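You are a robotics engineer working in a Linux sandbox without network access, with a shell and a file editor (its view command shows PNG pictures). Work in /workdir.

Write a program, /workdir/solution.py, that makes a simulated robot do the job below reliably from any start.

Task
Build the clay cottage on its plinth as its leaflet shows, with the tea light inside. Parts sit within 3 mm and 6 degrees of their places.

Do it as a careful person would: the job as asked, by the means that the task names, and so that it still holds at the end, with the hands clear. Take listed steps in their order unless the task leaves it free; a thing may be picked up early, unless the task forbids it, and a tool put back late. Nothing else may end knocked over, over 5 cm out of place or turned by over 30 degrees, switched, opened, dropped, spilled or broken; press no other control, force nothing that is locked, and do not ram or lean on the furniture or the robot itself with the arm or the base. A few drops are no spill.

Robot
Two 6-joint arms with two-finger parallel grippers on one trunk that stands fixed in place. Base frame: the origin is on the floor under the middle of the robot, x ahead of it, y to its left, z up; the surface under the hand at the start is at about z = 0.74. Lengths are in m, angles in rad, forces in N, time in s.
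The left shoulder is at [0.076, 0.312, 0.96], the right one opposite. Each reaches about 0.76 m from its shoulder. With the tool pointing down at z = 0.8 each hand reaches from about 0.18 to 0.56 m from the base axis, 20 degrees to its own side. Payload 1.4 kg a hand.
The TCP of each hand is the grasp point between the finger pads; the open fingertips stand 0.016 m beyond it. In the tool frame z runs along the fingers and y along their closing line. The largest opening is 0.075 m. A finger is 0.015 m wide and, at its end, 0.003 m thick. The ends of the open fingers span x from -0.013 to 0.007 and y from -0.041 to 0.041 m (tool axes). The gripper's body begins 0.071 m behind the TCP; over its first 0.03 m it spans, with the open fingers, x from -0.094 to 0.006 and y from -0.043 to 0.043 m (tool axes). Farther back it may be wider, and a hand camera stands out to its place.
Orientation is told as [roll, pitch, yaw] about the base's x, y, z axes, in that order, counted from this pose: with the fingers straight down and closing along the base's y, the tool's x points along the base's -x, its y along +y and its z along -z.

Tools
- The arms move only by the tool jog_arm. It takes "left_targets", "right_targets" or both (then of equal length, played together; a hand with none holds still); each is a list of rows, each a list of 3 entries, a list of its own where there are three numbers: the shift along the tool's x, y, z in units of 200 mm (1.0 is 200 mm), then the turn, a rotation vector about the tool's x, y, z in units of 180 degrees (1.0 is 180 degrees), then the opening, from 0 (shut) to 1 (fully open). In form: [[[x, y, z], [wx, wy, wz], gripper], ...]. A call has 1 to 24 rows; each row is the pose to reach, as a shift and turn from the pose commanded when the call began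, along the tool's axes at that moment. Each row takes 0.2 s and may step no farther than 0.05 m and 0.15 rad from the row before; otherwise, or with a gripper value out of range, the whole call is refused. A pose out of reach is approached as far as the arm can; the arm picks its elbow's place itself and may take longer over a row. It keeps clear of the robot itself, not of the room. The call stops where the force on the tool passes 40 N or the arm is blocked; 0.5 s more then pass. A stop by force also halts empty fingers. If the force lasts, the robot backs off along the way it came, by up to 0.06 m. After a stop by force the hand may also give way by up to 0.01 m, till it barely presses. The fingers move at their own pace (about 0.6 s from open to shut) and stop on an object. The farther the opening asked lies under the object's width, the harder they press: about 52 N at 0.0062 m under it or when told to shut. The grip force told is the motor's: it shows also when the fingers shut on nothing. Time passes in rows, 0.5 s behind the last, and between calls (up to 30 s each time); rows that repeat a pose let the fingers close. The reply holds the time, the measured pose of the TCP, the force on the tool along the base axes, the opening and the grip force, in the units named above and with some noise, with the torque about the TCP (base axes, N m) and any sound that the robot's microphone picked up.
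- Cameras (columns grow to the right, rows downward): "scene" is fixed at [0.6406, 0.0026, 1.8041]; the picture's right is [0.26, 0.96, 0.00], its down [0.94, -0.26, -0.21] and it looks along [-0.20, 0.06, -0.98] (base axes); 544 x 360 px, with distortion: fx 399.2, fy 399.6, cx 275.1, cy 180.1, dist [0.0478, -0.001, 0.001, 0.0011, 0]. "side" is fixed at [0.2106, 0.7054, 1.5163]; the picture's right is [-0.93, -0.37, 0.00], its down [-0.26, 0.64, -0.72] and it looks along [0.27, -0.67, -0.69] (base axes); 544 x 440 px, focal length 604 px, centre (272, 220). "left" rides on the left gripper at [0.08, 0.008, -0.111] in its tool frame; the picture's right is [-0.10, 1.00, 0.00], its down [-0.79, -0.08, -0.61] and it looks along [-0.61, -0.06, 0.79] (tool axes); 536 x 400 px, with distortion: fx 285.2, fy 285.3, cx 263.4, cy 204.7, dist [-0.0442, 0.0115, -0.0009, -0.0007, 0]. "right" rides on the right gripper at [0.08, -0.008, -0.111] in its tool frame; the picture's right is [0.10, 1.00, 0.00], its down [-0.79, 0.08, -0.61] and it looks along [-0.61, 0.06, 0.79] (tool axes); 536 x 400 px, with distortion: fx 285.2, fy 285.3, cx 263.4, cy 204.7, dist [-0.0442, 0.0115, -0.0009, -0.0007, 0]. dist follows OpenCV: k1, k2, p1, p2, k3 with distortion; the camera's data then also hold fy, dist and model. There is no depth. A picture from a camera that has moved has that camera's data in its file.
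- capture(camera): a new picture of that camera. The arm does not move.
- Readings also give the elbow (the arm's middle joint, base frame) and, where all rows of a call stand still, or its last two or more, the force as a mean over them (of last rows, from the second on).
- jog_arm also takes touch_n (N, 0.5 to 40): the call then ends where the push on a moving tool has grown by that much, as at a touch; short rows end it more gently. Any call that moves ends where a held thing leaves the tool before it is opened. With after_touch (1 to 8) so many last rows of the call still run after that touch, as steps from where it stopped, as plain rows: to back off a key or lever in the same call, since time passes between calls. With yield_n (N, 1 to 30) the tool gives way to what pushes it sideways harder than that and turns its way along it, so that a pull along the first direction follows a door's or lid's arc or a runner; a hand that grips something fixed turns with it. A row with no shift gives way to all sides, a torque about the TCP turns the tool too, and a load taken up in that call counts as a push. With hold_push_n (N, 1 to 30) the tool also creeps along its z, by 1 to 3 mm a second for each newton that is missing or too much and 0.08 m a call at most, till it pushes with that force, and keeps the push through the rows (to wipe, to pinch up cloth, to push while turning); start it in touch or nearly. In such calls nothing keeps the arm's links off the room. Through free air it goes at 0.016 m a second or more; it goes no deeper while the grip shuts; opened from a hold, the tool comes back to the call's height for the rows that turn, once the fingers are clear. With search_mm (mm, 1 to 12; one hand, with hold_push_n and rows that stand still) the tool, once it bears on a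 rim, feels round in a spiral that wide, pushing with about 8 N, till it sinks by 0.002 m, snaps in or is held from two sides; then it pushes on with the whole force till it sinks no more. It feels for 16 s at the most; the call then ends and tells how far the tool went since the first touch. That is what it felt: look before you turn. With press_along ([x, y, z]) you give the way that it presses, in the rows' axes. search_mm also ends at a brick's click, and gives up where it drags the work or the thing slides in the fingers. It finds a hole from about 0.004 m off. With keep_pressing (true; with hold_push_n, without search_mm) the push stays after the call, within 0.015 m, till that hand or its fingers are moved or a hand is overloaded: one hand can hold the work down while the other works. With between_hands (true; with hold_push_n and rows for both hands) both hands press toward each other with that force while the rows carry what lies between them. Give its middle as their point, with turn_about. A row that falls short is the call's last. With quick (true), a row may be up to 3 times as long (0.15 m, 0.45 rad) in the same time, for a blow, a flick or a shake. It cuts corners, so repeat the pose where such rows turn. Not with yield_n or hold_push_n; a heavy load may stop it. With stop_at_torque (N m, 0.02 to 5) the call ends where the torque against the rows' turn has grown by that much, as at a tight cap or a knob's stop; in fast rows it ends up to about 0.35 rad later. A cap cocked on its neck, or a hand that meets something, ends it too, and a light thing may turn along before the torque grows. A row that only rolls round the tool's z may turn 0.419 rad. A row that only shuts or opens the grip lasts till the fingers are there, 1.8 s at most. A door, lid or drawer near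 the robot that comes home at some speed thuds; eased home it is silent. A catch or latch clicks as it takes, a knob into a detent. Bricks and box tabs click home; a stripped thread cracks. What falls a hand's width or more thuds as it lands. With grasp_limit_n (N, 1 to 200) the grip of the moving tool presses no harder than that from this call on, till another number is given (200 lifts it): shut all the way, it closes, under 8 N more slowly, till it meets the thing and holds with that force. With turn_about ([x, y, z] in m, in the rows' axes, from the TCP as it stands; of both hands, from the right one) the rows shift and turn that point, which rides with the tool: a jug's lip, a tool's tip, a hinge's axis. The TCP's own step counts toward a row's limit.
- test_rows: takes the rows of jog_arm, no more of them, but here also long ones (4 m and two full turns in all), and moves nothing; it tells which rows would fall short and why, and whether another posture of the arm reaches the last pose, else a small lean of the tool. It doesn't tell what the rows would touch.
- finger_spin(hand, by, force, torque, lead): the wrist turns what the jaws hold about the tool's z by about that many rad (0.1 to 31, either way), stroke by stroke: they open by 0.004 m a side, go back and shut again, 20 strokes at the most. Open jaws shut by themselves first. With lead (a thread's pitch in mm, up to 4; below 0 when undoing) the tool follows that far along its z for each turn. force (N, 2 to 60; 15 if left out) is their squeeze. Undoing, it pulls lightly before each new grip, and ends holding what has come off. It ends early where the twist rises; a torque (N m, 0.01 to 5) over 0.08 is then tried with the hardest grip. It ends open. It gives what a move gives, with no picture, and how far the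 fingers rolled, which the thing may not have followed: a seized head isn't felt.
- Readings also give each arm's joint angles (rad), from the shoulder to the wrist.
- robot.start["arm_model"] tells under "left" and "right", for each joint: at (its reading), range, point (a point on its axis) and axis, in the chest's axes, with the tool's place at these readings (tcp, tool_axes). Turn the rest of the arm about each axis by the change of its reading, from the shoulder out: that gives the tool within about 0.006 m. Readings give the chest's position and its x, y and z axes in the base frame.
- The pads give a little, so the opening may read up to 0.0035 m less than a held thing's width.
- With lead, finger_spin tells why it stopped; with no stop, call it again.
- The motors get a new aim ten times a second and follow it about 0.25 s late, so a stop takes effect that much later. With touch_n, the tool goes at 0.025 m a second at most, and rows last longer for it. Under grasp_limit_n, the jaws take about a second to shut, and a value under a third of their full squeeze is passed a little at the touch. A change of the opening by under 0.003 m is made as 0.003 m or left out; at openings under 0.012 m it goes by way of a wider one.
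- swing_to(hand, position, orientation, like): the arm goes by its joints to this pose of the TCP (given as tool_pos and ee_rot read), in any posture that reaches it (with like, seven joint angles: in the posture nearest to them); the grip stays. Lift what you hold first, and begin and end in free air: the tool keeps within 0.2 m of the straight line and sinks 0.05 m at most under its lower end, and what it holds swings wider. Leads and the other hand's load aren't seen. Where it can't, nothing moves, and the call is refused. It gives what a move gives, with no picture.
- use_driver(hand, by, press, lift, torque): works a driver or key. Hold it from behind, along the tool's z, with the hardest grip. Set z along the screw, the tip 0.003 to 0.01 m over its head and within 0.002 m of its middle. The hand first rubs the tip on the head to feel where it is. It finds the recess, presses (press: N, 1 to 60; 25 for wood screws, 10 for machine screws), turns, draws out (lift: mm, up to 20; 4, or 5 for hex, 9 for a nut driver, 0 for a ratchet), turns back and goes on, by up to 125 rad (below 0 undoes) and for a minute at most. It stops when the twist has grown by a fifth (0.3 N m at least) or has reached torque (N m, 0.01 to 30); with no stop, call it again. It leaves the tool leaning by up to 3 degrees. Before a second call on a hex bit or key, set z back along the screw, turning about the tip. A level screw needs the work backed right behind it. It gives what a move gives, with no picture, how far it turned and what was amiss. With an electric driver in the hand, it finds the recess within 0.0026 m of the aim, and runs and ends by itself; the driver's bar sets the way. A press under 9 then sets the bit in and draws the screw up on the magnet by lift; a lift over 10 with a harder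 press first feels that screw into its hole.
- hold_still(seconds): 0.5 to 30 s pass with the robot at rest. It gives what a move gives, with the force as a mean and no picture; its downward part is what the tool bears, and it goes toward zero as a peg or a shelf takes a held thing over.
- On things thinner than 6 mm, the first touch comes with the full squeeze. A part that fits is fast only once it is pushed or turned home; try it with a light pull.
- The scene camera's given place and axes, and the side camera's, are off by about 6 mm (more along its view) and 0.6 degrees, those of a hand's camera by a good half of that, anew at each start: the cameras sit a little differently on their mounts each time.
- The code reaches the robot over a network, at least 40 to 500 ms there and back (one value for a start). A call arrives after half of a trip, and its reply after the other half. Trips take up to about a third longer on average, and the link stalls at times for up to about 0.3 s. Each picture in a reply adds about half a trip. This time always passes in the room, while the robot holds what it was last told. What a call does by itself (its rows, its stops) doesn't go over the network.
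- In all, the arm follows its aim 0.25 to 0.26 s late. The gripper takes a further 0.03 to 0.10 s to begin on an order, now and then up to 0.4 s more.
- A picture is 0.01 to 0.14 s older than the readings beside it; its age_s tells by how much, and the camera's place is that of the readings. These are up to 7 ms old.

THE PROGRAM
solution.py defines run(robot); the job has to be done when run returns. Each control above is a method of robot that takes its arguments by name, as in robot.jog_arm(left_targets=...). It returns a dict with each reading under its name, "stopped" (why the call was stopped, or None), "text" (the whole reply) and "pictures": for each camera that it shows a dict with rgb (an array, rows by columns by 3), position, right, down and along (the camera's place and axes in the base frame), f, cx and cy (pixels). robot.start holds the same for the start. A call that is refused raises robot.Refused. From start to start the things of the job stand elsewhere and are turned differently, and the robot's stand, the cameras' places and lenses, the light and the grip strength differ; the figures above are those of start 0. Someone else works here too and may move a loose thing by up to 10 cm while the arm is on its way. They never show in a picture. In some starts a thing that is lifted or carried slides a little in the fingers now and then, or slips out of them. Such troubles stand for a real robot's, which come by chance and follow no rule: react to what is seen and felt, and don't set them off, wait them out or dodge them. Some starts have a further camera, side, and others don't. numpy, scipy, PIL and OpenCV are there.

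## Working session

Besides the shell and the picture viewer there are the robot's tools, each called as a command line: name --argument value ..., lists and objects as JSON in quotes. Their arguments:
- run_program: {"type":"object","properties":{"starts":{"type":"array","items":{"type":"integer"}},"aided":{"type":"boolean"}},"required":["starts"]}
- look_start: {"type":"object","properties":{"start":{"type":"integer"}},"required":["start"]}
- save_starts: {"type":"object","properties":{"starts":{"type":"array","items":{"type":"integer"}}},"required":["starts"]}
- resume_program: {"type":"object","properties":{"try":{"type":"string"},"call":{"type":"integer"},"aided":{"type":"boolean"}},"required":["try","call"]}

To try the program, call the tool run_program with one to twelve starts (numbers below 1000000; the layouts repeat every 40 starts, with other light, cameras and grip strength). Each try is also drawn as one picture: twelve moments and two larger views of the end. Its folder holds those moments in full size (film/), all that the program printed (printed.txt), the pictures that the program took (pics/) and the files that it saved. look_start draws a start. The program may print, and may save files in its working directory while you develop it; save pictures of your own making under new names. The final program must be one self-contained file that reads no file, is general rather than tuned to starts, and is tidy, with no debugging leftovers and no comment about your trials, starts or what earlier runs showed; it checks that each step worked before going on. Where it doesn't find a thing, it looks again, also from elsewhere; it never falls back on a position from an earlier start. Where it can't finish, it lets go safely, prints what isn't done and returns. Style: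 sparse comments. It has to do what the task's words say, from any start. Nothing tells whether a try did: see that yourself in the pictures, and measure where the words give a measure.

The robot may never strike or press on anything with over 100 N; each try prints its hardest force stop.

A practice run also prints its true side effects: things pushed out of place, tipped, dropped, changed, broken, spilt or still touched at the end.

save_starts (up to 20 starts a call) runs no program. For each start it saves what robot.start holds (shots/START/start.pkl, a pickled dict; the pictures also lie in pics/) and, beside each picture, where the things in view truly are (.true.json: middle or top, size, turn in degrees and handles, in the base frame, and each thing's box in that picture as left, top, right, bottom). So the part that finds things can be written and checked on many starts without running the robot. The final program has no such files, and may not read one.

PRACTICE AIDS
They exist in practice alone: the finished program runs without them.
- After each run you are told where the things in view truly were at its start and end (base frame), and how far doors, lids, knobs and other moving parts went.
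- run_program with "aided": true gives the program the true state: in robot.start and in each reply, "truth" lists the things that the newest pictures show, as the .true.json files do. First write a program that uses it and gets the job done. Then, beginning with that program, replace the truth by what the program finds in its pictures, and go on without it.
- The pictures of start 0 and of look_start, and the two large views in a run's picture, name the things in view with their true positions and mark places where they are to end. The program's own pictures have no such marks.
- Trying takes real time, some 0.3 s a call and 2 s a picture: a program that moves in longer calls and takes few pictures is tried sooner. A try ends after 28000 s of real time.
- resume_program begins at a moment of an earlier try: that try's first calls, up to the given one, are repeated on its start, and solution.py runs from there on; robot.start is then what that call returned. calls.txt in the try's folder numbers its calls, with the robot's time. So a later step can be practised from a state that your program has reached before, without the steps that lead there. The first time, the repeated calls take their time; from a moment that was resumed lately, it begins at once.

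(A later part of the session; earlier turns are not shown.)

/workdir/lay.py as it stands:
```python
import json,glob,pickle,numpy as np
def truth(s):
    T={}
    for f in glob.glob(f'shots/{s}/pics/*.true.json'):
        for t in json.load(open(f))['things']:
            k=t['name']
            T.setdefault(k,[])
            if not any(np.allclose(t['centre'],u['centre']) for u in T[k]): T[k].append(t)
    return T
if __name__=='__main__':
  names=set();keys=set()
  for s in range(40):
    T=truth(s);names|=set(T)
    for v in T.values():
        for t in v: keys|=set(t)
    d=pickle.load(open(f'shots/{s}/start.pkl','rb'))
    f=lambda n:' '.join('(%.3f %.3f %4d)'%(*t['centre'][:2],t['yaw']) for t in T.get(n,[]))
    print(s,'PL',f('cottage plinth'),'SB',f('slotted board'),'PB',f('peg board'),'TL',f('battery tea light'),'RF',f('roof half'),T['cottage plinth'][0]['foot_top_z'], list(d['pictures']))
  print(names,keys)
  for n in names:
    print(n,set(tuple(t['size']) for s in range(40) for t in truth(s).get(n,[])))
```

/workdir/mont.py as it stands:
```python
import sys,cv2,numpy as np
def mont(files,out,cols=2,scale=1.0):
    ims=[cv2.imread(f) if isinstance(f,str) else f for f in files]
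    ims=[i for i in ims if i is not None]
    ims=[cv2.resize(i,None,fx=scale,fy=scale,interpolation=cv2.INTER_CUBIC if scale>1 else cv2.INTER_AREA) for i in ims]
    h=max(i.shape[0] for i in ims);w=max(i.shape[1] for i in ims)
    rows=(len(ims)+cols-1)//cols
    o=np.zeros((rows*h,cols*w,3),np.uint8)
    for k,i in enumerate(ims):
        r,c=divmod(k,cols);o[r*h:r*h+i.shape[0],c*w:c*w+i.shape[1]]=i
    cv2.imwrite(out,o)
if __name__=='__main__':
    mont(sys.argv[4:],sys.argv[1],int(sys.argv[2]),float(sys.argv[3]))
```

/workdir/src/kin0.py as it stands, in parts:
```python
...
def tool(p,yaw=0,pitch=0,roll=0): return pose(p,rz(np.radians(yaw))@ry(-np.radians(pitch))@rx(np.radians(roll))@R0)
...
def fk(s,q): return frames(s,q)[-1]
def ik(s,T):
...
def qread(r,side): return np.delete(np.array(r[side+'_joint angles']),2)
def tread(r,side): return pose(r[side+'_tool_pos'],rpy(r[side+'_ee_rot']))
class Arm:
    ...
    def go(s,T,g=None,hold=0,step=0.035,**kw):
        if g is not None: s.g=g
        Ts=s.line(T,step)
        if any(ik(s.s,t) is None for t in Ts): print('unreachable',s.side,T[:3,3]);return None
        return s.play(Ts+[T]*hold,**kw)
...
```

```bash
cd /workdir && cat > t2.py <<'E'
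exec(open('dev1.py').read())
log=pickle.load(open('runs/005_start0/log.pkl','rb'))
L=[l for l in log if l[1]=='left']
q0=ik(1,L[0][2]);T0=L[0][2]
for l in L[53:105]+L[155:175]:
    print(l[0],np.round((ik(1,l[2])-q0)*1e3).astype(int),np.round((qread(l[3],'left')-q0)*1e3).astype(int),((tread(l[3],'left')-l[2])[:3,3]*1e3).round(1),l[3]['left_ft_force'],l[3]['t'])
E
python3 t2.py
```

```text
('j', 2, 1) [0 0 2 0 0 0] [  0 -14   9  -3   0  -2] [0.1 0.3 4.5] [0.8, -0.1, 0.6] 54.7
('j', 2, 2) [0 0 4 0 0 0] [  0 -14  18  -8   0  -2] [-1.   0.5  2.5] [0.3, -0.2, 0.1] 55.7
('j', 2, 3) [0 0 6 0 0 0] [ 0 -9 14 -4  0 -2] [-0.6  0.5  1.4] [-0.3, 0.0, 0.5] 56.6
('j', 2, 4) [0 0 8 0 0 0] [ 0 -9 14 -4  0 -2] [-0.1  0.3  1.9] [-0.8, 0.8, 0.2] 57.6
('j', 2, 5) [ 0  0 10  0  0  0] [ 0 -7 16 -4  0  0] [-0.2  0.2  1.2] [-2.4, 1.0, -0.5] 58.6
('j', 2, 7) [ 0  0 14  0  0  0] [ 0 -7 18 -4  0  0] [ 0.5 -0.3  1.9] [0.4, -0.5, 0.4] 59.5
('j', 2, 9) [ 0  0 18  0  0  0] [-2 -9 23 -6 -2 -2] [0.9 0.5 2.2] [-0.1, 0.1, -0.2] 60.5
('j', 2, 12) [ 0  0 24  0  0  0] [ 0 -9 30 -8  0 -2] [ 0.3 -0.4  1.7] [0.4, -0.1, 0.2] 61.5
('j', 2, 15) [ 0  0 30  0  0  0] [  0  -7  41 -10   0   0] [-0.4  0.2  0.3] [0.3, 0.0, 0.9] 62.5
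('j', 2, 20) [ 0  0 40  0  0  0] [ -2  -7  48 -10  -2  -2] [1.  0.7 0.8] [-2.2, 1.2, -0.2] 63.4
('j', 2, 19) [ 0  0 38  0  0  0] [ 0 -7 44 -3  0 -2] [-0.7  0.4  1. ] [-1.1, 0.4, -0.6] 64.4
('j', 2, 18) [ 0  0 36  0  0  0] [ 0 -7 44 -3  0 -2] [-1.1  0.9  0.5] [-1.5, 0.2, 0.3] 65.4
('j', 2, 16) [ 0  0 32  0  0  0] [-4 -6 32  4  0 -2] [0.3 1.6 2.1] [2.2, -1.4, -0.4] 66.3
('j', 2, 14) [ 0  0 28  0  0  0] [ 0 -2 27  6  0 -2] [-0.6  0.9  0.8] [-3.8, 0.9, 0.2] 67.3
('j', 2, 12) [ 0  0 24  0  0  0] [-2  0 30 -4  0 -2] [-0.1  1.2 -1. ] [-2.5, 0.5, -0.2] 68.5
('j', 2, 10) [ 0  0 20  0  0  0] [ 0  0 23 -1  0 -2] [-0.4  0.5 -0.4] [0.4, 1.2, -0.2] 69.4
('j', 2, 8) [ 0  0 16  0  0  0] [-2  0 11  4 -2 -2] [0.3 0.6 1. ] [1.7, -1.1, 0.9] 70.5
('j', 2, 6) [ 0  0 12  0  0  0] [ 0  0 16 -4  0 -2] [-0.5  0.5 -1.1] [0.3, -0.4, 0.8] 71.5
('j', 2, 4) [0 0 8 0 0 0] [ 0  1 16 -3  0 -2] [-1.6  1.2 -2.1] [-0.5, -0.1, 0.3] 72.4
('j', 2, 2) [0 0 4 0 0 0] [ 0  1  6 -1  0  0] [-0.5  0.4 -1.2] [-1.8, 1.3, -0.3] 73.4
('j', 2, 0) [0 0 0 0 0 0] [ 0  0 -1 -1  0  0] [0.6 0.4 0. ] [1.9, -0.6, 0.1] 74.3
('j', 2, -3) [ 0  0 -6  0  0  0] [  1   0 -12   3   0   0] [ 0.6 -0.7  1.1] [3.1, -0.8, 1.1] 75.3
('j', 2, -6) [  0   0 -12   0   0   0] [  1   1 -19   3   0   0] [ 0.6 -1.   1.1] [3.9, -1.3, 0.6] 76.3
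('j', 2, -10) [  0   0 -20   0   0   0] [  0   1 -21  -1   0   0] [ 0.2  0.6 -0.6] [0.7, -0.9, 0.8] 77.3
('j', 2, -20) [  0   0 -40   0   0   0] [ -4   1 -40   3  -3  -2] [-0.5  1.4 -0.9] [1.9, -0.4, 0.7] 78.3
('j', 2, 0) [0 0 0 0 0 0] [ 0  0  0 -3 -2  0] [ 0.5 -0.5 -0.5] [2.7, -0.7, 0.1] 79.3
('j', 3, 1) [0 0 0 2 0 0] [ 0  1  0 -1 -2  0] [ 0.5 -0.4 -0.6] [0.0, -1.0, 0.5] 80.3
('j', 3, 2) [0 0 0 4 0 0] [ 0  1  2 -3 -3  0] [ 0.2 -0.8 -1.2] [-1.2, 0.9, -0.4] 81.4
('j', 3, 3) [0 0 0 6 0 0] [-2  1  2 -1 -3  0] [ 1.  -0.2 -0.9] [-0.3, 0.0, -0.2] 82.3
('j', 3, 4) [0 0 0 8 0 0] [ 1  0  2 -1 -2  0] [ 0.8 -1.3 -0.7] [3.2, -1.3, -0.7] 83.3
('j', 3, 5) [ 0  0  0 10  0  0] [ 0  1 -5 13 -3  0] [0.4 0.1 0.2] [-0.9, 1.1, -1.1] 84.3
('j', 3, 7) [ 0  0  0 14  0  0] [-2  1 -5 13 -3 -2] [1.5 0.1 0.2] [0.5, -0.2, -0.1] 85.2
('j', 3, 9) [ 0  0  0 18  0  0] [ 0  1  6 11 -2 -2] [-0.2 -0.2 -2.1] [-2.7, 1.2, -0.6] 86.3
('j', 3, 12) [ 0  0  0 24  0  0] [-2  1  6 15 -3 -2] [ 0.8  0.3 -1.9] [1.5, -0.3, 0.4] 87.3
('j', 3, 15) [ 0  0  0 30  0  0] [-2  1  4 27 -3 -2] [-0.4  0.5 -1.7] [0.0, 0.6, 0.3] 88.3
('j', 3, 20) [ 0  0  0 40  0  0] [-4  1  2 39 -3 -2] [-0.   1.2 -1.6] [-3.9, 2.7, -1.0] 89.2
('j', 3, 19) [ 0  0  0 38  0  0] [-2  1  2 37 -3 -2] [-0.4  1.3 -1.3] [-0.9, 0.0, -0.9] 90.2
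('j', 3, 18) [ 0  0  0 36  0  0] [-4  1  4 32 -2 -2] [ 0.1  1.3 -1.8] [-1.8, -0.3, -1.0] 91.2
('j', 3, 16) [ 0  0  0 32  0  0] [-2  1 -1 34 -2 -2] [-0.2  0.7 -0.4] [-0.1, 0.3, -0.8] 92.2
('j', 3, 14) [ 0  0  0 28  0  0] [-2  1 -1 29 -2 -2] [ 0.4  0.4 -0.2] [0.5, -0.3, -1.1] 93.1
('j', 3, 12) [ 0  0  0 24  0  0] [-4  1 -3 29 -2 -2] [ 0.   1.5 -0.1] [-3.6, 1.6, -1.4] 94.1
('j', 3, 10) [ 0  0  0 20  0  0] [ 0  0  0 17 -2 -2] [ 0.4  0.1 -0.6] [1.6, -1.1, -0.6] 95.1
('j', 3, 8) [ 0  0  0 16  0  0] [ 0  1  0 18 -2 -2] [-0.4  0.5 -0.7] [-1.0, 0.5, -0.2] 96.1
('j', 3, 6) [ 0  0  0 12  0  0] [-2  1  0 13 -2 -2] [-0.7  0.7 -0.5] [-0.2, 0.1, -0.2] 97.1
('j', 3, 4) [0 0 0 8 0 0] [ 0  1 -1 11 -2 -2] [-0.5  0.6 -0.3] [1.7, 0.4, 0.6] 98.0
('j', 3, 2) [0 0 0 4 0 0] [-4  1 -3 10 -2 -2] [-0.   1.7 -0.1] [-2.6, 0.6, -0.2] 99.0
('j', 3, 0) [0 0 0 0 0 0] [-2  1 -3  3 -2 -2] [-0.3  0.5 -0.2] [0.9, -0.5, 0.5] 100.0
('j', 3, -3) [ 0  0  0 -6  0  0] [ 0  1 -3 -1 -2 -2] [-0.5 -0.1 -0.1] [-3.9, 2.5, -1.5] 101.0
('j', 3, -6) [  0   0   0 -12   0   0] [ 0  1 -3 -8 -2 -2] [-0.4  0.3  0. ] [0.2, -0.1, -0.1] 102.0
('j', 3, -10) [  0   0   0 -20   0   0] [  0   1  -3 -15  -2   0] [-0.8 -0.1  0.4] [0.9, 0.0, 0.3] 103.0
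('j', 3, -20) [  0   0   0 -40   0   0] [ -2   0  -5 -31  -2   0] [-1.   1.1  0.7] [3.5, -1.0, 0.3] 103.9
('j', 3, 0) [0 0 0 0 0 0] [ 0  0 -1 -6 -2 -2] [ 1.2 -1.4  0.3] [4.3, -1.9, -1.0] 105.0
('j', 5, -20) [  0   0   0   0   0 -40] [  1   1  -3   1   0 -37] [ 0.2 -0.7 -0.1] [-1.3, 1.7, -0.1] 154.9
('j', 5, 0) [0 0 0 0 0 0] [-2  1 -3 -1 -5 -7] [1.  0.3 0.3] [1.8, -0.3, 0.7] 155.8
hold [0 0 0 0 0 0] [-2  1 -3  1 -3 -7] [0.7 0.1 0. ] [0.4, -0.6, -0.5] 158.6
hold [0 0 0 0 0 0] [-2  1 -3  1 -3 -7] [0.7 0.2 0. ] [0.5, 0.3, -0.4] 161.4
hold [0 0 0 0 0 0] [-2  1 -3  1 -3 -7] [0.7 0.2 0. ] [0.0, -0.7, -0.2] 164.1
r [ 0  0  2  0 -2  1] [-2  1  6 -3 -3 -7] [ 0.1  1.1 -1.4] [1.1, -0.2, -0.1] 165.1
r [ 13   9  -7 -13  -6   0] [10  7 -7 -6 -5 -2] [-0.6  2.   1.3] [-2.1, 0.7, -0.1] 166.1
r [-70  -7 -37 -22 -16  -9] [-68   1 -28 -24 -16  -7] [-2.8  0.3 -6.6] [0.0, -0.5, -1.1] 167.3
r [ 1  3  0  4 -2  1] [ 0  0  4 -3 -7 -4] [ 0.9 -0.1  0.8] [3.1, -1.3, 0.5] 168.5
r [ 9  1 -7 -9 -5  2] [ 5  3 -8 -6 -9  2] [-0.2  1.1 -0.8] [-4.0, 1.7, -0.7] 169.6
r [-30  -6  -5  16   6  11] [-28   0  -8  17   2  12] [-0.2 -1.9 -1.6] [4.5, -1.6, 0.2] 170.5
r [-2  0  2  4 -4  5] [-7  0 -8 17 -9  5] [0.5 1.3 2.4] [2.8, -2.1, 0.7] 171.6
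r [13  8  3 -3 15 20] [10  3 -1 -1 11 16] [1.6 0.2 2.8] [-0.2, 0.0, 0.0] 172.5
r [ 54  39  11 -36   0  20] [ 47  40   4 -32   2  17] [2.3 2.4 1.6] [0.3, -0.8, 0.6] 173.5
r [-4  1  1  2 -4 -2] [-2 15  2 -3 -5  0] [-0.5 -0.9 -6.3] [0.3, -0.8, -1.1] 174.5
r [ -4 -12  17  -5   3  -3] [ -4  -4  13 -10   0  -2] [ 0.9 -1.2 -2.6] [1.3, -1.9, 0.0] 175.4
r [ 48  40  19 -66   2  21] [ 45  40  13 -59   0  21] [0.3 1.3 1.6] [-0.2, 1.1, 0.9] 176.4
r [ 3 -2  5 -4 -2  3] [ 0 17 -5  1 -3  0] [ 0.3  1.2 -5.6] [-2.0, 1.3, -0.7] 177.3
r [  0  20   2  -6  -4 -11] [ 0 19 -1 -6 -3 -9] [0.7 0.1 1.3] [-0.2, -0.1, 0.4] 178.3
r [-38  19  17  39 -23  51] [-40  22   4  39 -21  45] [ 3.4 -0.2  1.8] [-2.1, 2.1, -0.2] 179.3
```

```bash
cd /workdir && mkdir -p old && cp src/geo.py old/geo.py && cat > src/a_base.py <<'E'
"""Builds the tea-light cottage on its plinth, in the order of the leaflet.

Solid models of the kit are matched to the edges in each picture. One Kalman filter holds the
places of all things together with the errors of the arms and cameras. Grasps and paths are
planned on those models, and every part is checked by eye once it has been let go.
"""
import itertools

import cv2
import numpy as np
from scipy.ndimage import gaussian_filter1d
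from scipy.spatial import ConvexHull
from scipy.spatial.transform import Rotation

MM = 1e-3
DEG = np.pi / 180
TABLE = 0.74
FULL_OPENING = 0.075


# ---------------------------------------------------------------- poses

def turn(vector):
    return cv2.Rodrigues(np.array(vector, float))[0]


def rx(angle):
    return turn((angle, 0, 0))


def ry(angle):
    return turn((0, angle, 0))


def rz(angle):
    return turn((0, 0, angle))


def pose(p=(0, 0, 0), R=None):
    T = np.eye(4)
    T[:3, 3] = p
    if R is not None:
        T[:3, :3] = R
    return T


def spot(x, y, z, yaw=0):
    """A pose from millimetres and degrees."""
    return pose(np.array([x, y, z]) * MM, rz(yaw * DEG))


def inv(T):
    return pose(-T[:3, :3].T @ T[:3, 3], T[:3, :3].T)


def app(T, points):
    return np.asarray(points, float) @ T[:3, :3].T + T[:3, 3]


def exp(twist):
    return pose(twist[:3], turn(twist[3:]))


def log(T):
    return np.r_[T[:3, 3], Rotation.from_matrix(T[:3, :3]).as_rotvec()]


def adjoint(T):
    R = T[:3, :3]
    return np.block([[R, np.cross(T[:3, 3], R.T).T], [np.zeros((3, 3)), R]])


def shifted(T, by):
    T = T.copy()
    T[..., :3, 3] += by
    return T


def raised(T, height):
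    return shifted(T, (0, 0, height))


def between(A, B, share):
    return A @ exp(log(inv(A) @ B) * share)


def norm(v):
    return np.linalg.norm(v, axis=-1)


def heading(T):
    return np.arctan2(T[1, 0], T[0, 0])


# ---------------------------------------------------------------- kinematics

SIGN = {'left': 1, 'right': -1}
DOWN = np.diag([-1.0, 1.0, -1.0])
LOWER = np.array([-1.9, -1.536, 0.035, -1.536, 0.035, -2.059])
UPPER = np.array([1.5, 2.059, 3.054, 1.536, 3.107, 2.059])
UPPER_ARM, FOREARM, CRANK = 0.264, np.hypot(0.06, 0.245), np.arctan2(0.06, 0.245)


def shoulder(s):
    return np.array([0.06, 0.3 * s, 0.96])


def joint_axes(s):
    return np.array([[0, 0, -s], [0, 1, 0], [0, 1, 0], [0, 1, 0], [-s, 0, 0], [0, 1, 0]], float)


def links(s, q):
    """The frames of the six joints and, last, of the tool."""
    offsets = [shoulder(s), (0.02, 0, 0), (0, 0, UPPER_ARM), (-0.06, 0, 0.245), (0, 0, 0.074), (0, 0, 0)]
    frames, T = [], np.eye(4)
    for offset, axis, angle in zip(offsets, joint_axes(s), q):
        T = T @ pose(offset, turn(axis * angle))
        frames.append(T)
    return frames + [T @ pose((0.044, -0.1663 * s, 0), rx(s * np.pi / 2))]


def solve_joints(s, T):
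    """Joint angles for one tool pose or a stack of them, and how far they stay from any limit."""
    R = T[..., :3, :3]
    wrist = T[..., :3, 3] - R @ (0.044, 0, 0.1663) - shoulder(s)
    azimuth = np.arctan2(wrist[..., 1], wrist[..., 0])
    c, n = np.cos(azimuth)[..., None], np.sin(azimuth)[..., None]
    out, across, up = c * R[..., 0, :] + n * R[..., 1, :], c * R[..., 1, :] - n * R[..., 0, :], R[..., 2, :]
    q5 = np.arccos(np.clip(-s * across[..., 2], -1, 1))
    q6 = np.arctan2(-s * across[..., 0], across[..., 1])
    pitch = (np.arctan2(out[..., 2], up[..., 2]) + np.pi / 2) % (2 * np.pi) - np.pi / 2
    x = np.hypot(wrist[..., 0], wrist[..., 1]) - 0.02 - 0.074 * np.sin(pitch)
    z = wrist[..., 2] - 0.074 * np.cos(pitch)
    bend = np.arccos(np.clip((x * x + z * z - UPPER_ARM ** 2 - FOREARM ** 2) / (2 * UPPER_ARM * FOREARM), -1, 1))
    q2 = np.arctan2(x, z) - np.arctan2(FOREARM * np.sin(bend), UPPER_ARM + FOREARM * np.cos(bend))
    q = np.stack([-s * azimuth, q2, bend + CRANK, pitch - q2 - bend - CRANK, q5, q6], -1)
    room = np.minimum(np.minimum(q - LOWER, UPPER - q).min(-1), np.minimum(bend - 0.2, np.sin(q5) - 0.3))
    return q, room


def gravity_torques(s, frames):
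    masses = [(1, 1.3, (0, 0, 0.13)), (2, 1.0, (-0.05, 0, 0.12)), (3, 0.85, (0, 0, 0.06)), (6, 0.75, (-0.04, 0, -0.08))]
    torques = np.zeros(6)
    for j, axis in enumerate(joint_axes(s)):
        lever = sum(m * (app(frames[k], c) - frames[j][:3, 3]) for k, m, c in masses if k >= j)
        torques[j] = 9.81 * (frames[j][:3, :3] @ axis) @ (-lever[1], lever[0], 0)
    return torques


def camera_mount(s):
    return pose((0.0804, 0.008 * s, -0.1108), turn((-0.4965, -0.5474, 1.6018) if s > 0 else (-0.5335, -0.4837, 1.4156)))


def tool_pose(p, yaw=0, pitch=0, roll=0):
    """Fingers down, then leaning forward by pitch and sideways by roll."""
    return pose(p, rz(yaw) @ ry(-pitch) @ rx(roll) @ DOWN)
E
cat > src/b_geo.py <<'E'


# ---------------------------------------------------------------- solids and drawing

class Model:
    """Flat-faced solids, given in millimetres, with sample points along their edges."""

    def __init__(self):
        self.verts, self.faces, self.mats, self.sunk, self.solids = [], [], [], [], []

    def _ring(self, poly, z, T):
        poly = np.array(poly, float)
        if np.sum(poly[:, 0] * np.roll(poly[:, 1], -1) - poly[:, 1] * np.roll(poly[:, 0], -1)) < 0:
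            poly = poly[::-1]
        points = np.c_[poly, np.full(len(poly), z)] * MM
        self.verts += list(points if T is None else app(T, points))
        return list(range(len(self.verts) - len(poly), len(self.verts)))

    def _face(self, loops, mat, sunk=False):
        self.faces.append(loops)
        self.mats.append(mat)
        self.sunk.append(sunk)

    def _band(self, low, high, mat, sunk=False):
        for i in range(len(low)):
            self._face([[low[i - 1], low[i], high[i], high[i - 1]]], mat, sunk)

    def _top(self, ring, z, pockets, mat, T):
        loops = [ring]
        for poly, depth, *island in pockets:
            rim, floor = self._ring(poly, z, T), self._ring(poly, z - depth, T)
            self._band(floor[::-1], rim[::-1], mat, True)
            loops.append(rim[::-1])
            if island:
                foot, head = self._ring(island[0], z - depth, T), self._ring(island[0], z, T)
                self._band(foot, head, mat, True)
                self._face([floor, foot[::-1]], mat, True)
                self._top(head, z, island[1], mat, T)
            else:
                self._face([floor], mat, True)
        self._face(loops, mat)
        return loops

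    def loft(self, sections, mat, holes=(), pockets=(), T=None):
        first = len(self.verts)
        rings = [self._ring(poly, z, T) for poly, z in sections]
        self.solids.append(slice(first, len(self.verts)))
        for low, high in zip(rings, rings[1:]):
            self._band(low, high, mat)
        z0, z1 = sections[0][1], sections[-1][1]
        bottom, top = [rings[0][::-1]], self._top(rings[-1], z1, pockets, mat, T)
        for hole in holes:
            low, high = self._ring(hole, z0, T), self._ring(hole, z1, T)
            self._band(low[::-1], high[::-1], mat, True)
            bottom.append(low)
            top.append(high[::-1])
        self._face(bottom, mat)
        return self

    def prism(self, poly, z0, z1, mat, **features):
        return self.loft([(poly, z0), (poly, z1)], mat, **features)

    def plate(self, outline, thickness, mat, holes=()):
        """An outline in the x-z plane, drawn out along y."""
        return self.prism(outline, -thickness / 2, thickness / 2, mat, holes=holes, T=pose(R=rx(np.pi / 2)))

    def lathe(self, profile, mat, sides=20, **features):
        return self.loft([(circle(0, 0, r, sides), z) for r, z in profile], mat, **features)

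    def done(self, spacing=1.5):
        V = self.verts = np.array(self.verts)
        self.mats, self.sunk = np.array(self.mats), np.array(self.sunk)
        normals = np.array([np.cross(V[f[0]], np.roll(V[f[0]], -1, 0)).sum(0) for f in self.faces])
        self.normals = normals / norm(normals)[:, None].clip(1e-15)
        self.anchor = np.array([f[0][0] for f in self.faces])
        owner = {(a, b): k for k, f in enumerate(self.faces) for loop in f for a, b in zip(loop, loop[1:] + loop[:1])}
        rows = []
        for (a, b), k in owner.items():
            if a < b and self.normals[k] @ self.normals[owner[b, a]] < 0.9999:
                n = max(1, round(norm(V[b] - V[a]) / (spacing * MM)))
                rows += [(a, b, k, owner[b, a], (i + 0.5) / n) for i in range(n)]
        rows = np.array(rows)
        self.ends, self.sides, self.share = rows[:, :2].astype(int), rows[:, 2:4].astype(int), rows[:, 4:]
        along = V[self.ends[:, 1]] - V[self.ends[:, 0]]
        self.points = V[self.ends[:, 0]] + self.share * along
        self.tangents = along / norm(along)[:, None].clip(1e-12)
        self.sharp = (self.normals[self.sides[:, 0]] * self.normals[self.sides[:, 1]]).sum(1) < 0.75
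        self.spacing = spacing * MM
        self.middle = (V.min(0) + V.max(0)) / 2
        self.radius = norm(V - self.middle).max()
        self.hulls = [bounding_planes(V[solid]) for solid in self.solids]
        self.skin = np.concatenate([skin(V[solid]) for solid in self.solids])
        return self

    def distance(self, points):
        """About how far the nearest point lies outside the solids' convex hulls."""
        points = points[norm(points - self.middle) < self.radius + 0.05]
        if not len(points):
            return 0.05
        return min((points @ planes[:, :3].T + planes[:, 3]).max(1).min() for planes in self.hulls)


def bounding_planes(points):
    normals = np.r_[ConvexHull(points).equations[:, :3], np.eye(3), -np.eye(3)]
    kept = normals[:1]
    for normal in normals:
        if (kept @ normal).max() < 0.995:
            kept = np.r_[kept, [normal]]
    return np.c_[kept, -(points @ kept.T).max(0)]


def skin(points, step=0.005):
    """Points that cover a convex hull."""
    hull = ConvexHull(points)
    found = [points[hull.vertices]]
    for corners in points[hull.simplices]:
        n = int(norm(corners - np.roll(corners, 1, 0)).max() / step) + 1
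        found.append(np.array([(i, j, n - i - j) for i in range(n + 1) for j in range(n + 1 - i)]) / n @ corners)
    found = np.concatenate(found)
    return found[np.unique(np.round(found / step), axis=0, return_index=True)[1]]


def arc(x, y, r, start, end, steps):
    return [(x + r * np.cos(a * DEG), y + r * np.sin(a * DEG)) for a in np.linspace(start, end, steps + 1)]


def circle(x, y, r, sides=20, squash=1):
    return np.array(arc(0, 0, r, 0, 360, sides)[:-1]) * (1, squash) + (x, y)


def box(x0, x1, y0, y1):
    return [(x0, y0), (x1, y0), (x1, y1), (x0, y1)]


def slot(x, y, length, width):
    return box(x - length / 2, x + length / 2, y - width / 2, y + width / 2)


def rounded(hx, hy, r, steps):
    corners = [(1, 1), (-1, 1), (-1, -1), (1, -1)]
    return [p for k, (a, b) in enumerate(corners) for p in arc(a * (hx - r), b * (hy - r), r, 90 * k, 90 * k + 90, steps)]


def mirrored(half):
    return list(half) + [(-x, y) for x, y in half[::-1] if x > 1e-6]


class Lens:
    """A camera's optics. Pixels are those of the ideal pinhole until they are bent."""

    def __init__(self, picture):
        self.f = np.array([picture['f'], picture.get('fy', picture['f'])], float)
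        self.c = np.array([picture['cx'], picture['cy']], float)
        self.dist = np.array(picture.get('dist', np.zeros(5)), float)
        self.h, self.w = picture['rgb'].shape[:2]

    def pixel(self, X):
        return X[..., :2] / X[..., 2:].clip(1e-3) * self.f + self.c

    def ray(self, uv):
        return np.concatenate([(uv - self.c) / self.f, np.ones_like(uv[..., :1])], -1)

    def bend(self, uv):
        k1, k2, p1, p2, k3 = self.dist
        x, y = np.moveaxis((uv - self.c) / self.f, -1, 0)
        r = np.minimum(x * x + y * y, 2.5)
        k = 1 + r * (k1 + r * (k2 + r * k3))
        xy = np.stack([x * k + 2 * p1 * x * y + p2 * (r + 2 * x * x), y * k + p1 * (r + 2 * y * y) + 2 * p2 * x * y], -1)
        return xy * self.f + self.c

    def inside(self, uv, margin):
        return np.all((uv > margin) & (uv < (self.w - 1 - margin, self.h - 1 - margin)), -1)

    def sample(self, image, uv):
        at = self.bend(uv).astype(np.float32)
        return cv2.remap(image, at[..., 0], at[..., 1], cv2.INTER_LINEAR, borderMode=cv2.BORDER_REPLICATE)

    def pick(self, image, uv):
        at = np.round(uv).astype(int)
        return image[at[..., 1].clip(0, self.h - 1), at[..., 0].clip(0, self.w - 1)]


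def clip_near(P, near):
    out = []
    for a, b in zip(P, np.roll(P, -1, 0)):
        if a[2] >= near:
            out.append(a)
        if (a[2] >= near) != (b[2] >= near):
            out.append(a + (b - a) * (near - a[2]) / (b[2] - a[2]))
    return np.array(out).reshape(-1, 3)


def draw(lens, items, nearest=0.012):
    """Inverse depth, item number and face number per pixel, for (model, pose in the camera) items."""
    near = np.zeros((lens.h, lens.w), np.float32)
    item = np.full((lens.h, lens.w), -1, np.int16)
    face = np.zeros((lens.h, lens.w), np.int16)
    xs = ((np.arange(lens.w) - lens.c[0]) / lens.f[0]).astype(np.float32)
    ys = ((np.arange(lens.h) - lens.c[1]) / lens.f[1]).astype(np.float32)[:, None]
    for k, (model, T) in enumerate(items):
        V = app(T, model.verts)
        uv = lens.pixel(V)
        whole = V[:, 2].min() > nearest
        if V[:, 2].max() < nearest or (whole and ((uv.max(0) < 0).any() or (uv.min(0) > (lens.w, lens.h)).any())):
            continue
        N = model.normals @ T[:3, :3].T
        offset = (N * V[model.anchor]).sum(1)
        for j in np.flatnonzero(offset < -1e-6):
            loops = [uv[loop] if whole else lens.pixel(clip_near(V[loop], nearest)) for loop in model.faces[j]]
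            if len(loops[0]) < 3:
                continue
            lo, hi = loops[0].min(0), loops[0].max(0)
            x0, y0 = max(int(lo[0]), 0), max(int(lo[1]), 0)
            x1, y1 = min(int(hi[0]) + 2, lens.w), min(int(hi[1]) + 2, lens.h)
            if x1 <= x0 or y1 <= y0:
                continue
            mask = np.zeros((y1 - y0, x1 - x0), np.uint8)
            cv2.fillPoly(mask, [np.int32((p - (x0, y0)) * 16) for p in loops if len(p) > 2], 1, shift=4)
            a, b, c = np.float32(N[j] / offset[j])
            here = np.minimum(a * xs[x0:x1] + b * ys[y0:y1] + c, 1 / max(V[model.faces[j][0], 2].min(), nearest))
            window = np.s_[y0:y1, x0:x1]
            hit = (mask > 0) & (here > near[window])
            near[window][hit] = here[hit]
            item[window][hit] = k
            face[window][hit] = j
    return near, item, face
E
cat > kitpar.py <<'E'
DARK, LAWN, WHITE, WOOD, TILE, BLUE, BROWN, FIR, LIME, STONE, FLAME, CLOTH = range(12)
def ns(P): return type('P',(),P)
def panes(x,z,size,bar): return [slot(x+a*(size+bar)/2,z+b*(size+bar)/2,size,size) for a in (-1,1) for b in (-1,1)]
KP={
'gable':dict(w=38,h0=45,x1=46,h1=48,x2=52.3,h2=55.5,x3=47.5,h3=58.5,x4=44.5,h4=55,top=86.3,t=8,ar=10.5,a0=11,a1=38.8,oz=65,orr=5.5,pz=40.3,ps=11.8,pb=3),
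'wall':dict(w=28,h=55,t=8,pz=32.5,ps=10,pb=2.5),
'door':dict(w=11,h=34,t=7,oz=34,orr=3.7),
'fence':dict(p=11,w=4,sh=29,tip=34,nz=25,s0=12,s1=20.5,t=7),
'roof':dict(hx=24.5,hy=44,t=7.5,xf=13,xp=3,xb=-18,zp=23,w=20),
'ridge':dict(hx=11,hy=44,z0=8,z1=21,kw=3,kl=25,hr=3.9),
'chimney':dict(pr=3.5,z0=7,br=7.5,z1=27,cr=9.5,z2=32,hr=6),
'poplar':dict(tr=4,z0=15,r0=5,r1=10,r2=12.3,r3=12,r4=9,r5=3,top=72),
'bush':dict(tr=4,cz=27.7,r=16.3,rz=16.3),
'light':dict(r=19,h=16,fr=3.5,top=36),
}
def gable(P,door):
    g=ns(P);holes=[[(-g.ar,g.a0),(g.ar,g.a0)]+arc(0,g.a1,g.ar,0,180,8),circle(0,g.oz,g.orr,14)] if door else panes(0,g.pz,g.ps,g.pb)
    return Model().plate(mirrored([(g.w,0),(g.w,g.h0),(g.x1,g.h1),(g.x2,g.h2),(g.x3,g.h3),(g.x4,g.h4),(0,g.top)]),g.t,WHITE,holes)
def wall(P): g=ns(P);return Model().plate(box(-g.w,g.w,0,g.h),g.t,WHITE,panes(0,g.pz,g.ps,g.pb))
def door(P): g=ns(P);return Model().plate([(-g.w,0),(g.w,0)]+arc(0,g.h,g.w,0,180,10),g.t,BLUE,[circle(0,g.oz,g.orr,12)])
def fence(P):
    g=ns(P);top=[p for x in np.arange(2,-3,-1)*g.p for p in [(x+g.w,g.nz),(x+g.w,g.sh),(x,g.tip),(x-g.w,g.sh),(x-g.w,g.nz)]]
    return Model().plate([(-2*g.p-g.w,0),(2*g.p+g.w,0)]+top,g.t,BROWN,[box(x*g.p+g.w,(x+1)*g.p-g.w,g.s0,g.s1) for x in range(-2,2)])
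def roof(P):
    g=ns(P);return Model().prism(box(-g.hx,g.hx,-g.hy,g.hy),0,g.t,TILE).plate([(g.xb,g.t),(g.xf,g.t),(g.xp,g.zp)],g.w,WHITE)
def ridge(P):
    g=ns(P);return Model().prism(box(-g.hx,g.hx,-g.hy,g.hy),g.z0,g.z1,TILE,pockets=[(circle(0,0,g.hr,14),8)]).prism(box(-g.kw,g.kw,-g.kl,g.kl),0,g.z0,TILE)
def chimney(P):
    g=ns(P);return Model().lathe([(g.pr,0),(g.pr,g.z0)],STONE,12).lathe([(g.br,g.z0),(g.br,g.z1)],STONE).lathe([(g.cr,g.z1),(g.cr,g.z2)],TILE,pockets=[(circle(0,0,g.hr),4)])
def poplar(P):
    g=ns(P);return Model().lathe([(g.tr,0),(g.tr,g.z0)],BROWN,12).lathe(list(zip([g.r0,g.r1,g.r2,g.r3,g.r4,g.r5],np.linspace(g.z0,g.top,6))),FIR)
def bush(P):
    g=ns(P);return Model().lathe([(g.tr,0),(g.tr,g.cz-g.rz+1)],BROWN,12).lathe([(g.r*np.cos(a),g.cz+g.rz*np.sin(a)) for a in np.linspace(-80,80,9)*DEG],LIME)
def light(P):
    g=ns(P);return Model().lathe([(g.r,0),(g.r,g.h)],WHITE,32).lathe([(1.5,g.h),(g.fr,g.h+9),(0.6,g.top)],FLAME,10)
E
python3 - <<'E'
import os
os.chdir('/workdir')
exec(open('dev1.py').read());old=dict(globals())
exec(open('src/a_base.py').read())
rng=np.random.default_rng(0)
for s in (1,-1):
    for k in range(3):
        q=rng.uniform([-1,0,0.5,-1,0.5,-2],[1,1,2.5,1,2.5,2]);T=links(s,q)[-1]
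        print(np.abs(T-fk(s,q)).max(),solve_joints(s,T)[0]-q,solve_joints(s,np.array([T,T]))[1])
E
python3 - <<'E'
import glob,json
for f in glob.glob('/workdir/runs/*/*/*.json')+glob.glob('/workdir/runs/*/*.*')+glob.glob('/workdir/start0/*/*')+glob.glob('/workdir/pics/*'):
    if f.endswith(('.json','.txt')) and 'leaflet' in open(f).read(): print(f)
E
ls runs/008_start38 runs/002_start1 pics
```

```text
5.551115123125783e-17 [ 0. -0.  0. -0.  0.  0.] [0.1418 0.1418]
5.551115123125783e-17 [ 0.  0. -0.  0.  0.  0.] [0.07 0.07]
5.551115123125783e-17 [ 0.  0. -0.  0.  0. -0.] [0.4927 0.4927]
5.551115123125783e-17 [ 0.  0. -0.  0.  0.  0.] [0.1165 0.1165]
5.551115123125783e-17 [ 0. -0. -0.  0.  0.  0.] [0.5596 0.5596]
5.551115123125783e-17 [-0. -0.  0. -0.  0.  0.] [0.33 0.33]
pics:

runs/002_start1:
pics

runs/008_start38:
calls.txt
film
film.png
pics
printed.txt
solution.py
```

```bash
cd /workdir && cat > src/c_kit.py <<'E'


def finger(s):
    rows = [(-68, -92, 4, 25), (-51, -92, 4, 24.5), (-47.4, -64.3, 4.18, 22.25), (-12.1, -28.55, 0.57, 7.5), (14.3, -5.75, -0.11, 2.79)]
    return Model().loft([(box(far, 6.05, s * inner, s * outer), z) for z, far, inner, outer in rows], DARK).done()


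def plinth():
    pockets = [(slot(0, 12, 76.8, 74), 8, slot(0, 12, 59.2, 56.4), [(circle(0, 12, 19.6, 32), 5)]),
               (slot(-16.5, -39.5, 7.8, 22.8), 8), (slot(66, -38, 52.8, 7.8), 8),
               (circle(-80, 34, 4.4, 14), 10), (circle(80, 27, 4.4, 14), 10)]
    model = Model().prism(rounded(108, 68, 40, 6), -14, 0, LAWN, pockets=pockets)
    for x, y in (4, -40.3), (9, -56.3):
        model.prism(circle(x, y, 8.25, 20, 0.73), -0.1, 0.15, WHITE)
    return model.done(2.5)


def board(hx, hy):
    return Model().prism(rounded(hx, hy, 6, 3), -14.5, 0, WOOD).done(3)


FINGERS = [finger(1), finger(-1)]
PALM = Model().prism(box(-94, 6, -46, 46), -100, -60, DARK).done(20)
MODELS = {'plinth': plinth(), 'slotted board': board(98, 73), 'peg board': board(95, 50),
          'tea light': light(KP['light']).done(), 'doorway gable': gable(KP['gable'], True).done(), 'window gable': gable(KP['gable'], False).done(),
          'wall': wall(KP['wall']).done(), 'fence': fence(KP['fence']).done(), 'door': door(KP['door']).done(), 'roof': roof(KP['roof']).done(),
          'ridge': ridge(KP['ridge']).done(), 'chimney': chimney(KP['chimney']).done(), 'poplar': poplar(KP['poplar']).done(), 'round tree': bush(KP['bush']).done()}
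E
cat > dev2.py <<'E'
import pickle,json,glob,time,sys
from mont import mont
from lay import truth
for f in ['src/a_base.py','src/b_geo.py','kitpar.py','src/c_kit.py']: exec(compile(open('/workdir/'+f).read(),f,'exec'))
np.set_printoptions(precision=3,suppress=True,linewidth=190)
TN={'cottage plinth':'plinth','battery tea light':'tea light','side wall':'wall','clay fence':'fence','clay door':'door','roof half':'roof','roof ridge':'ridge','poplar tree':'poplar'}
def tpose(t):
    n=TN.get(t['name'],t['name']);z={'plinth':0.754,'slotted board':0.7545,'peg board':0.7545}.get(n,t['foot_top_z'][0])
    return n,pose((*t['centre'][:2],z),rz(t['yaw']*DEG))
def titems(s): return [tpose(t) for v in truth(s%40).values() for t in v if TN.get(t['name'],t['name']) in MODELS]
def campose(p):
    u,_,v=np.linalg.svd(np.c_[p['right'],p['down'],p['along']]);return pose(p['position'],u@v)
def loadpic(f):
    p=json.load(open(f[:-4]+'.json'));p['rgb']=cv2.imread(f)[...,::-1].copy();return p
def runpics(d): return [(f.split('_')[-1][:-4],loadpic(f)) for f in sorted(glob.glob(d+'/pics/*.png'))[4:]]
def start(s): return pickle.load(open(f'/workdir/shots/{s}/start.pkl','rb'))
MATN='DARK LAWN WHITE WOOD TILE BLUE BROWN FIR LIME STONE FLAME CLOTH'.split()
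E
cat > t.py <<'E'
t0=__import__('time').time()
exec(open('dev2.py').read());print(time.time()-t0)
out={m:[] for m in range(12)};ims=[]
for s in range(40):
    d=start(s);it=titems(s)
    for c in ('scene','side'):
        p=d['pictures'][c];L=Lens(p);C=inv(campose(p));items=[(MODELS[n],C@T) for n,T in it]
        near,item,face=draw(L,items);mat=np.full(item.shape,-1)
        for k,(m,T) in enumerate(items): mat[item==k]=m.mats[face[item==k]]
        uv=np.stack(np.meshgrid(np.arange(L.w),np.arange(L.h)),-1).astype(float);im=L.sample(p['rgb'],uv).astype(float)
        f=lambda px:np.r_[np.median(np.log((px[:,[0,2]]+8)/(px[:,[1]]+8)),0),np.median(px.max(1))]
        ring=(cv2.dilate(np.uint8(item>=0),np.ones((31,31)))>0)&~(cv2.dilate(np.uint8(item>=0),np.ones((11,11)))>0)
        ring&=(im[...,1]>im[...,0]*0.95)&(im[...,1]>70)
        ref=f(im[ring]);out[11].append(np.r_[ref,ref])
        for m in range(11):
            k=cv2.erode(np.uint8(mat==m),np.ones((5,5)))>0
            if k.sum()>8: v=f(im[k]);out[m].append(np.r_[v,v[:2]-ref[:2],v[2]/ref[2]])
for m in out:
    if out[m]: print(MATN[m],len(out[m]),*np.percentile(out[m],[10,50,90],axis=0).T.round(2))
E
python3 t.py
```

```text
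0.4211461544036865
LAWN 80 [-0.1  -0.06 -0.04] [-0.32 -0.29 -0.19] [137.8 193.  216.1] [0.06 0.07 0.09] [-0.19 -0.18 -0.1 ] [1.   1.34 1.43]
WHITE 80 [-0.01  0.03  0.08] [-0.12 -0.07 -0.04] [156.9  194.75 232.9 ] [0.13 0.17 0.21] [-0.02  0.04  0.08] [1.06 1.35 1.63]
WOOD 70 [0.1  0.14 0.18] [-0.3  -0.27 -0.23] [162.9 206.  239.1] [0.25 0.28 0.32] [-0.17 -0.16 -0.14] [1.24 1.44 1.53]
TILE 80 [0.41 0.53 0.6 ] [-0.31 -0.28 -0.23] [174.9 209.  235.1] [0.57 0.68 0.74] [-0.18 -0.17 -0.13] [1.26 1.45 1.56]
BLUE 40 [-0.35 -0.14  0.12] [-0.18  0.19  0.33] [ 69.9  109.5  168.15] [-0.19 -0.02  0.26] [-0.07  0.29  0.43] [0.56 0.75 1.26]
BROWN 39 [0.15 0.29 0.34] [-0.38 -0.33 -0.24] [ 79.8 110.  165. ] [0.31 0.44 0.48] [-0.27 -0.22 -0.13] [0.6  0.78 1.16]
FIR 78 [-0.32 -0.25  0.05] [-0.41 -0.36 -0.26] [ 83.7  114.25 166.1 ] [-0.17 -0.11  0.19] [-0.29 -0.26 -0.16] [0.58 0.77 1.08]
LIME 77 [-0.21 -0.17 -0.06] [-0.72 -0.68 -0.48] [140.8 180.  204.7] [-0.05 -0.04  0.06] [-0.6  -0.58 -0.4 ] [1.   1.25 1.36]
STONE 4 [0.13 0.15 0.17] [-0.25 -0.22 -0.19] [111.2  132.   203.55] [0.26 0.29 0.32] [-0.14 -0.11 -0.05] [0.82 0.95 1.26]
CLOTH 80 [-0.18 -0.14 -0.11] [-0.13 -0.11 -0.08] [131.9 144.  162. ] [-0.18 -0.14 -0.11] [-0.13 -0.11 -0.08] [131.9 144.  162. ]
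```

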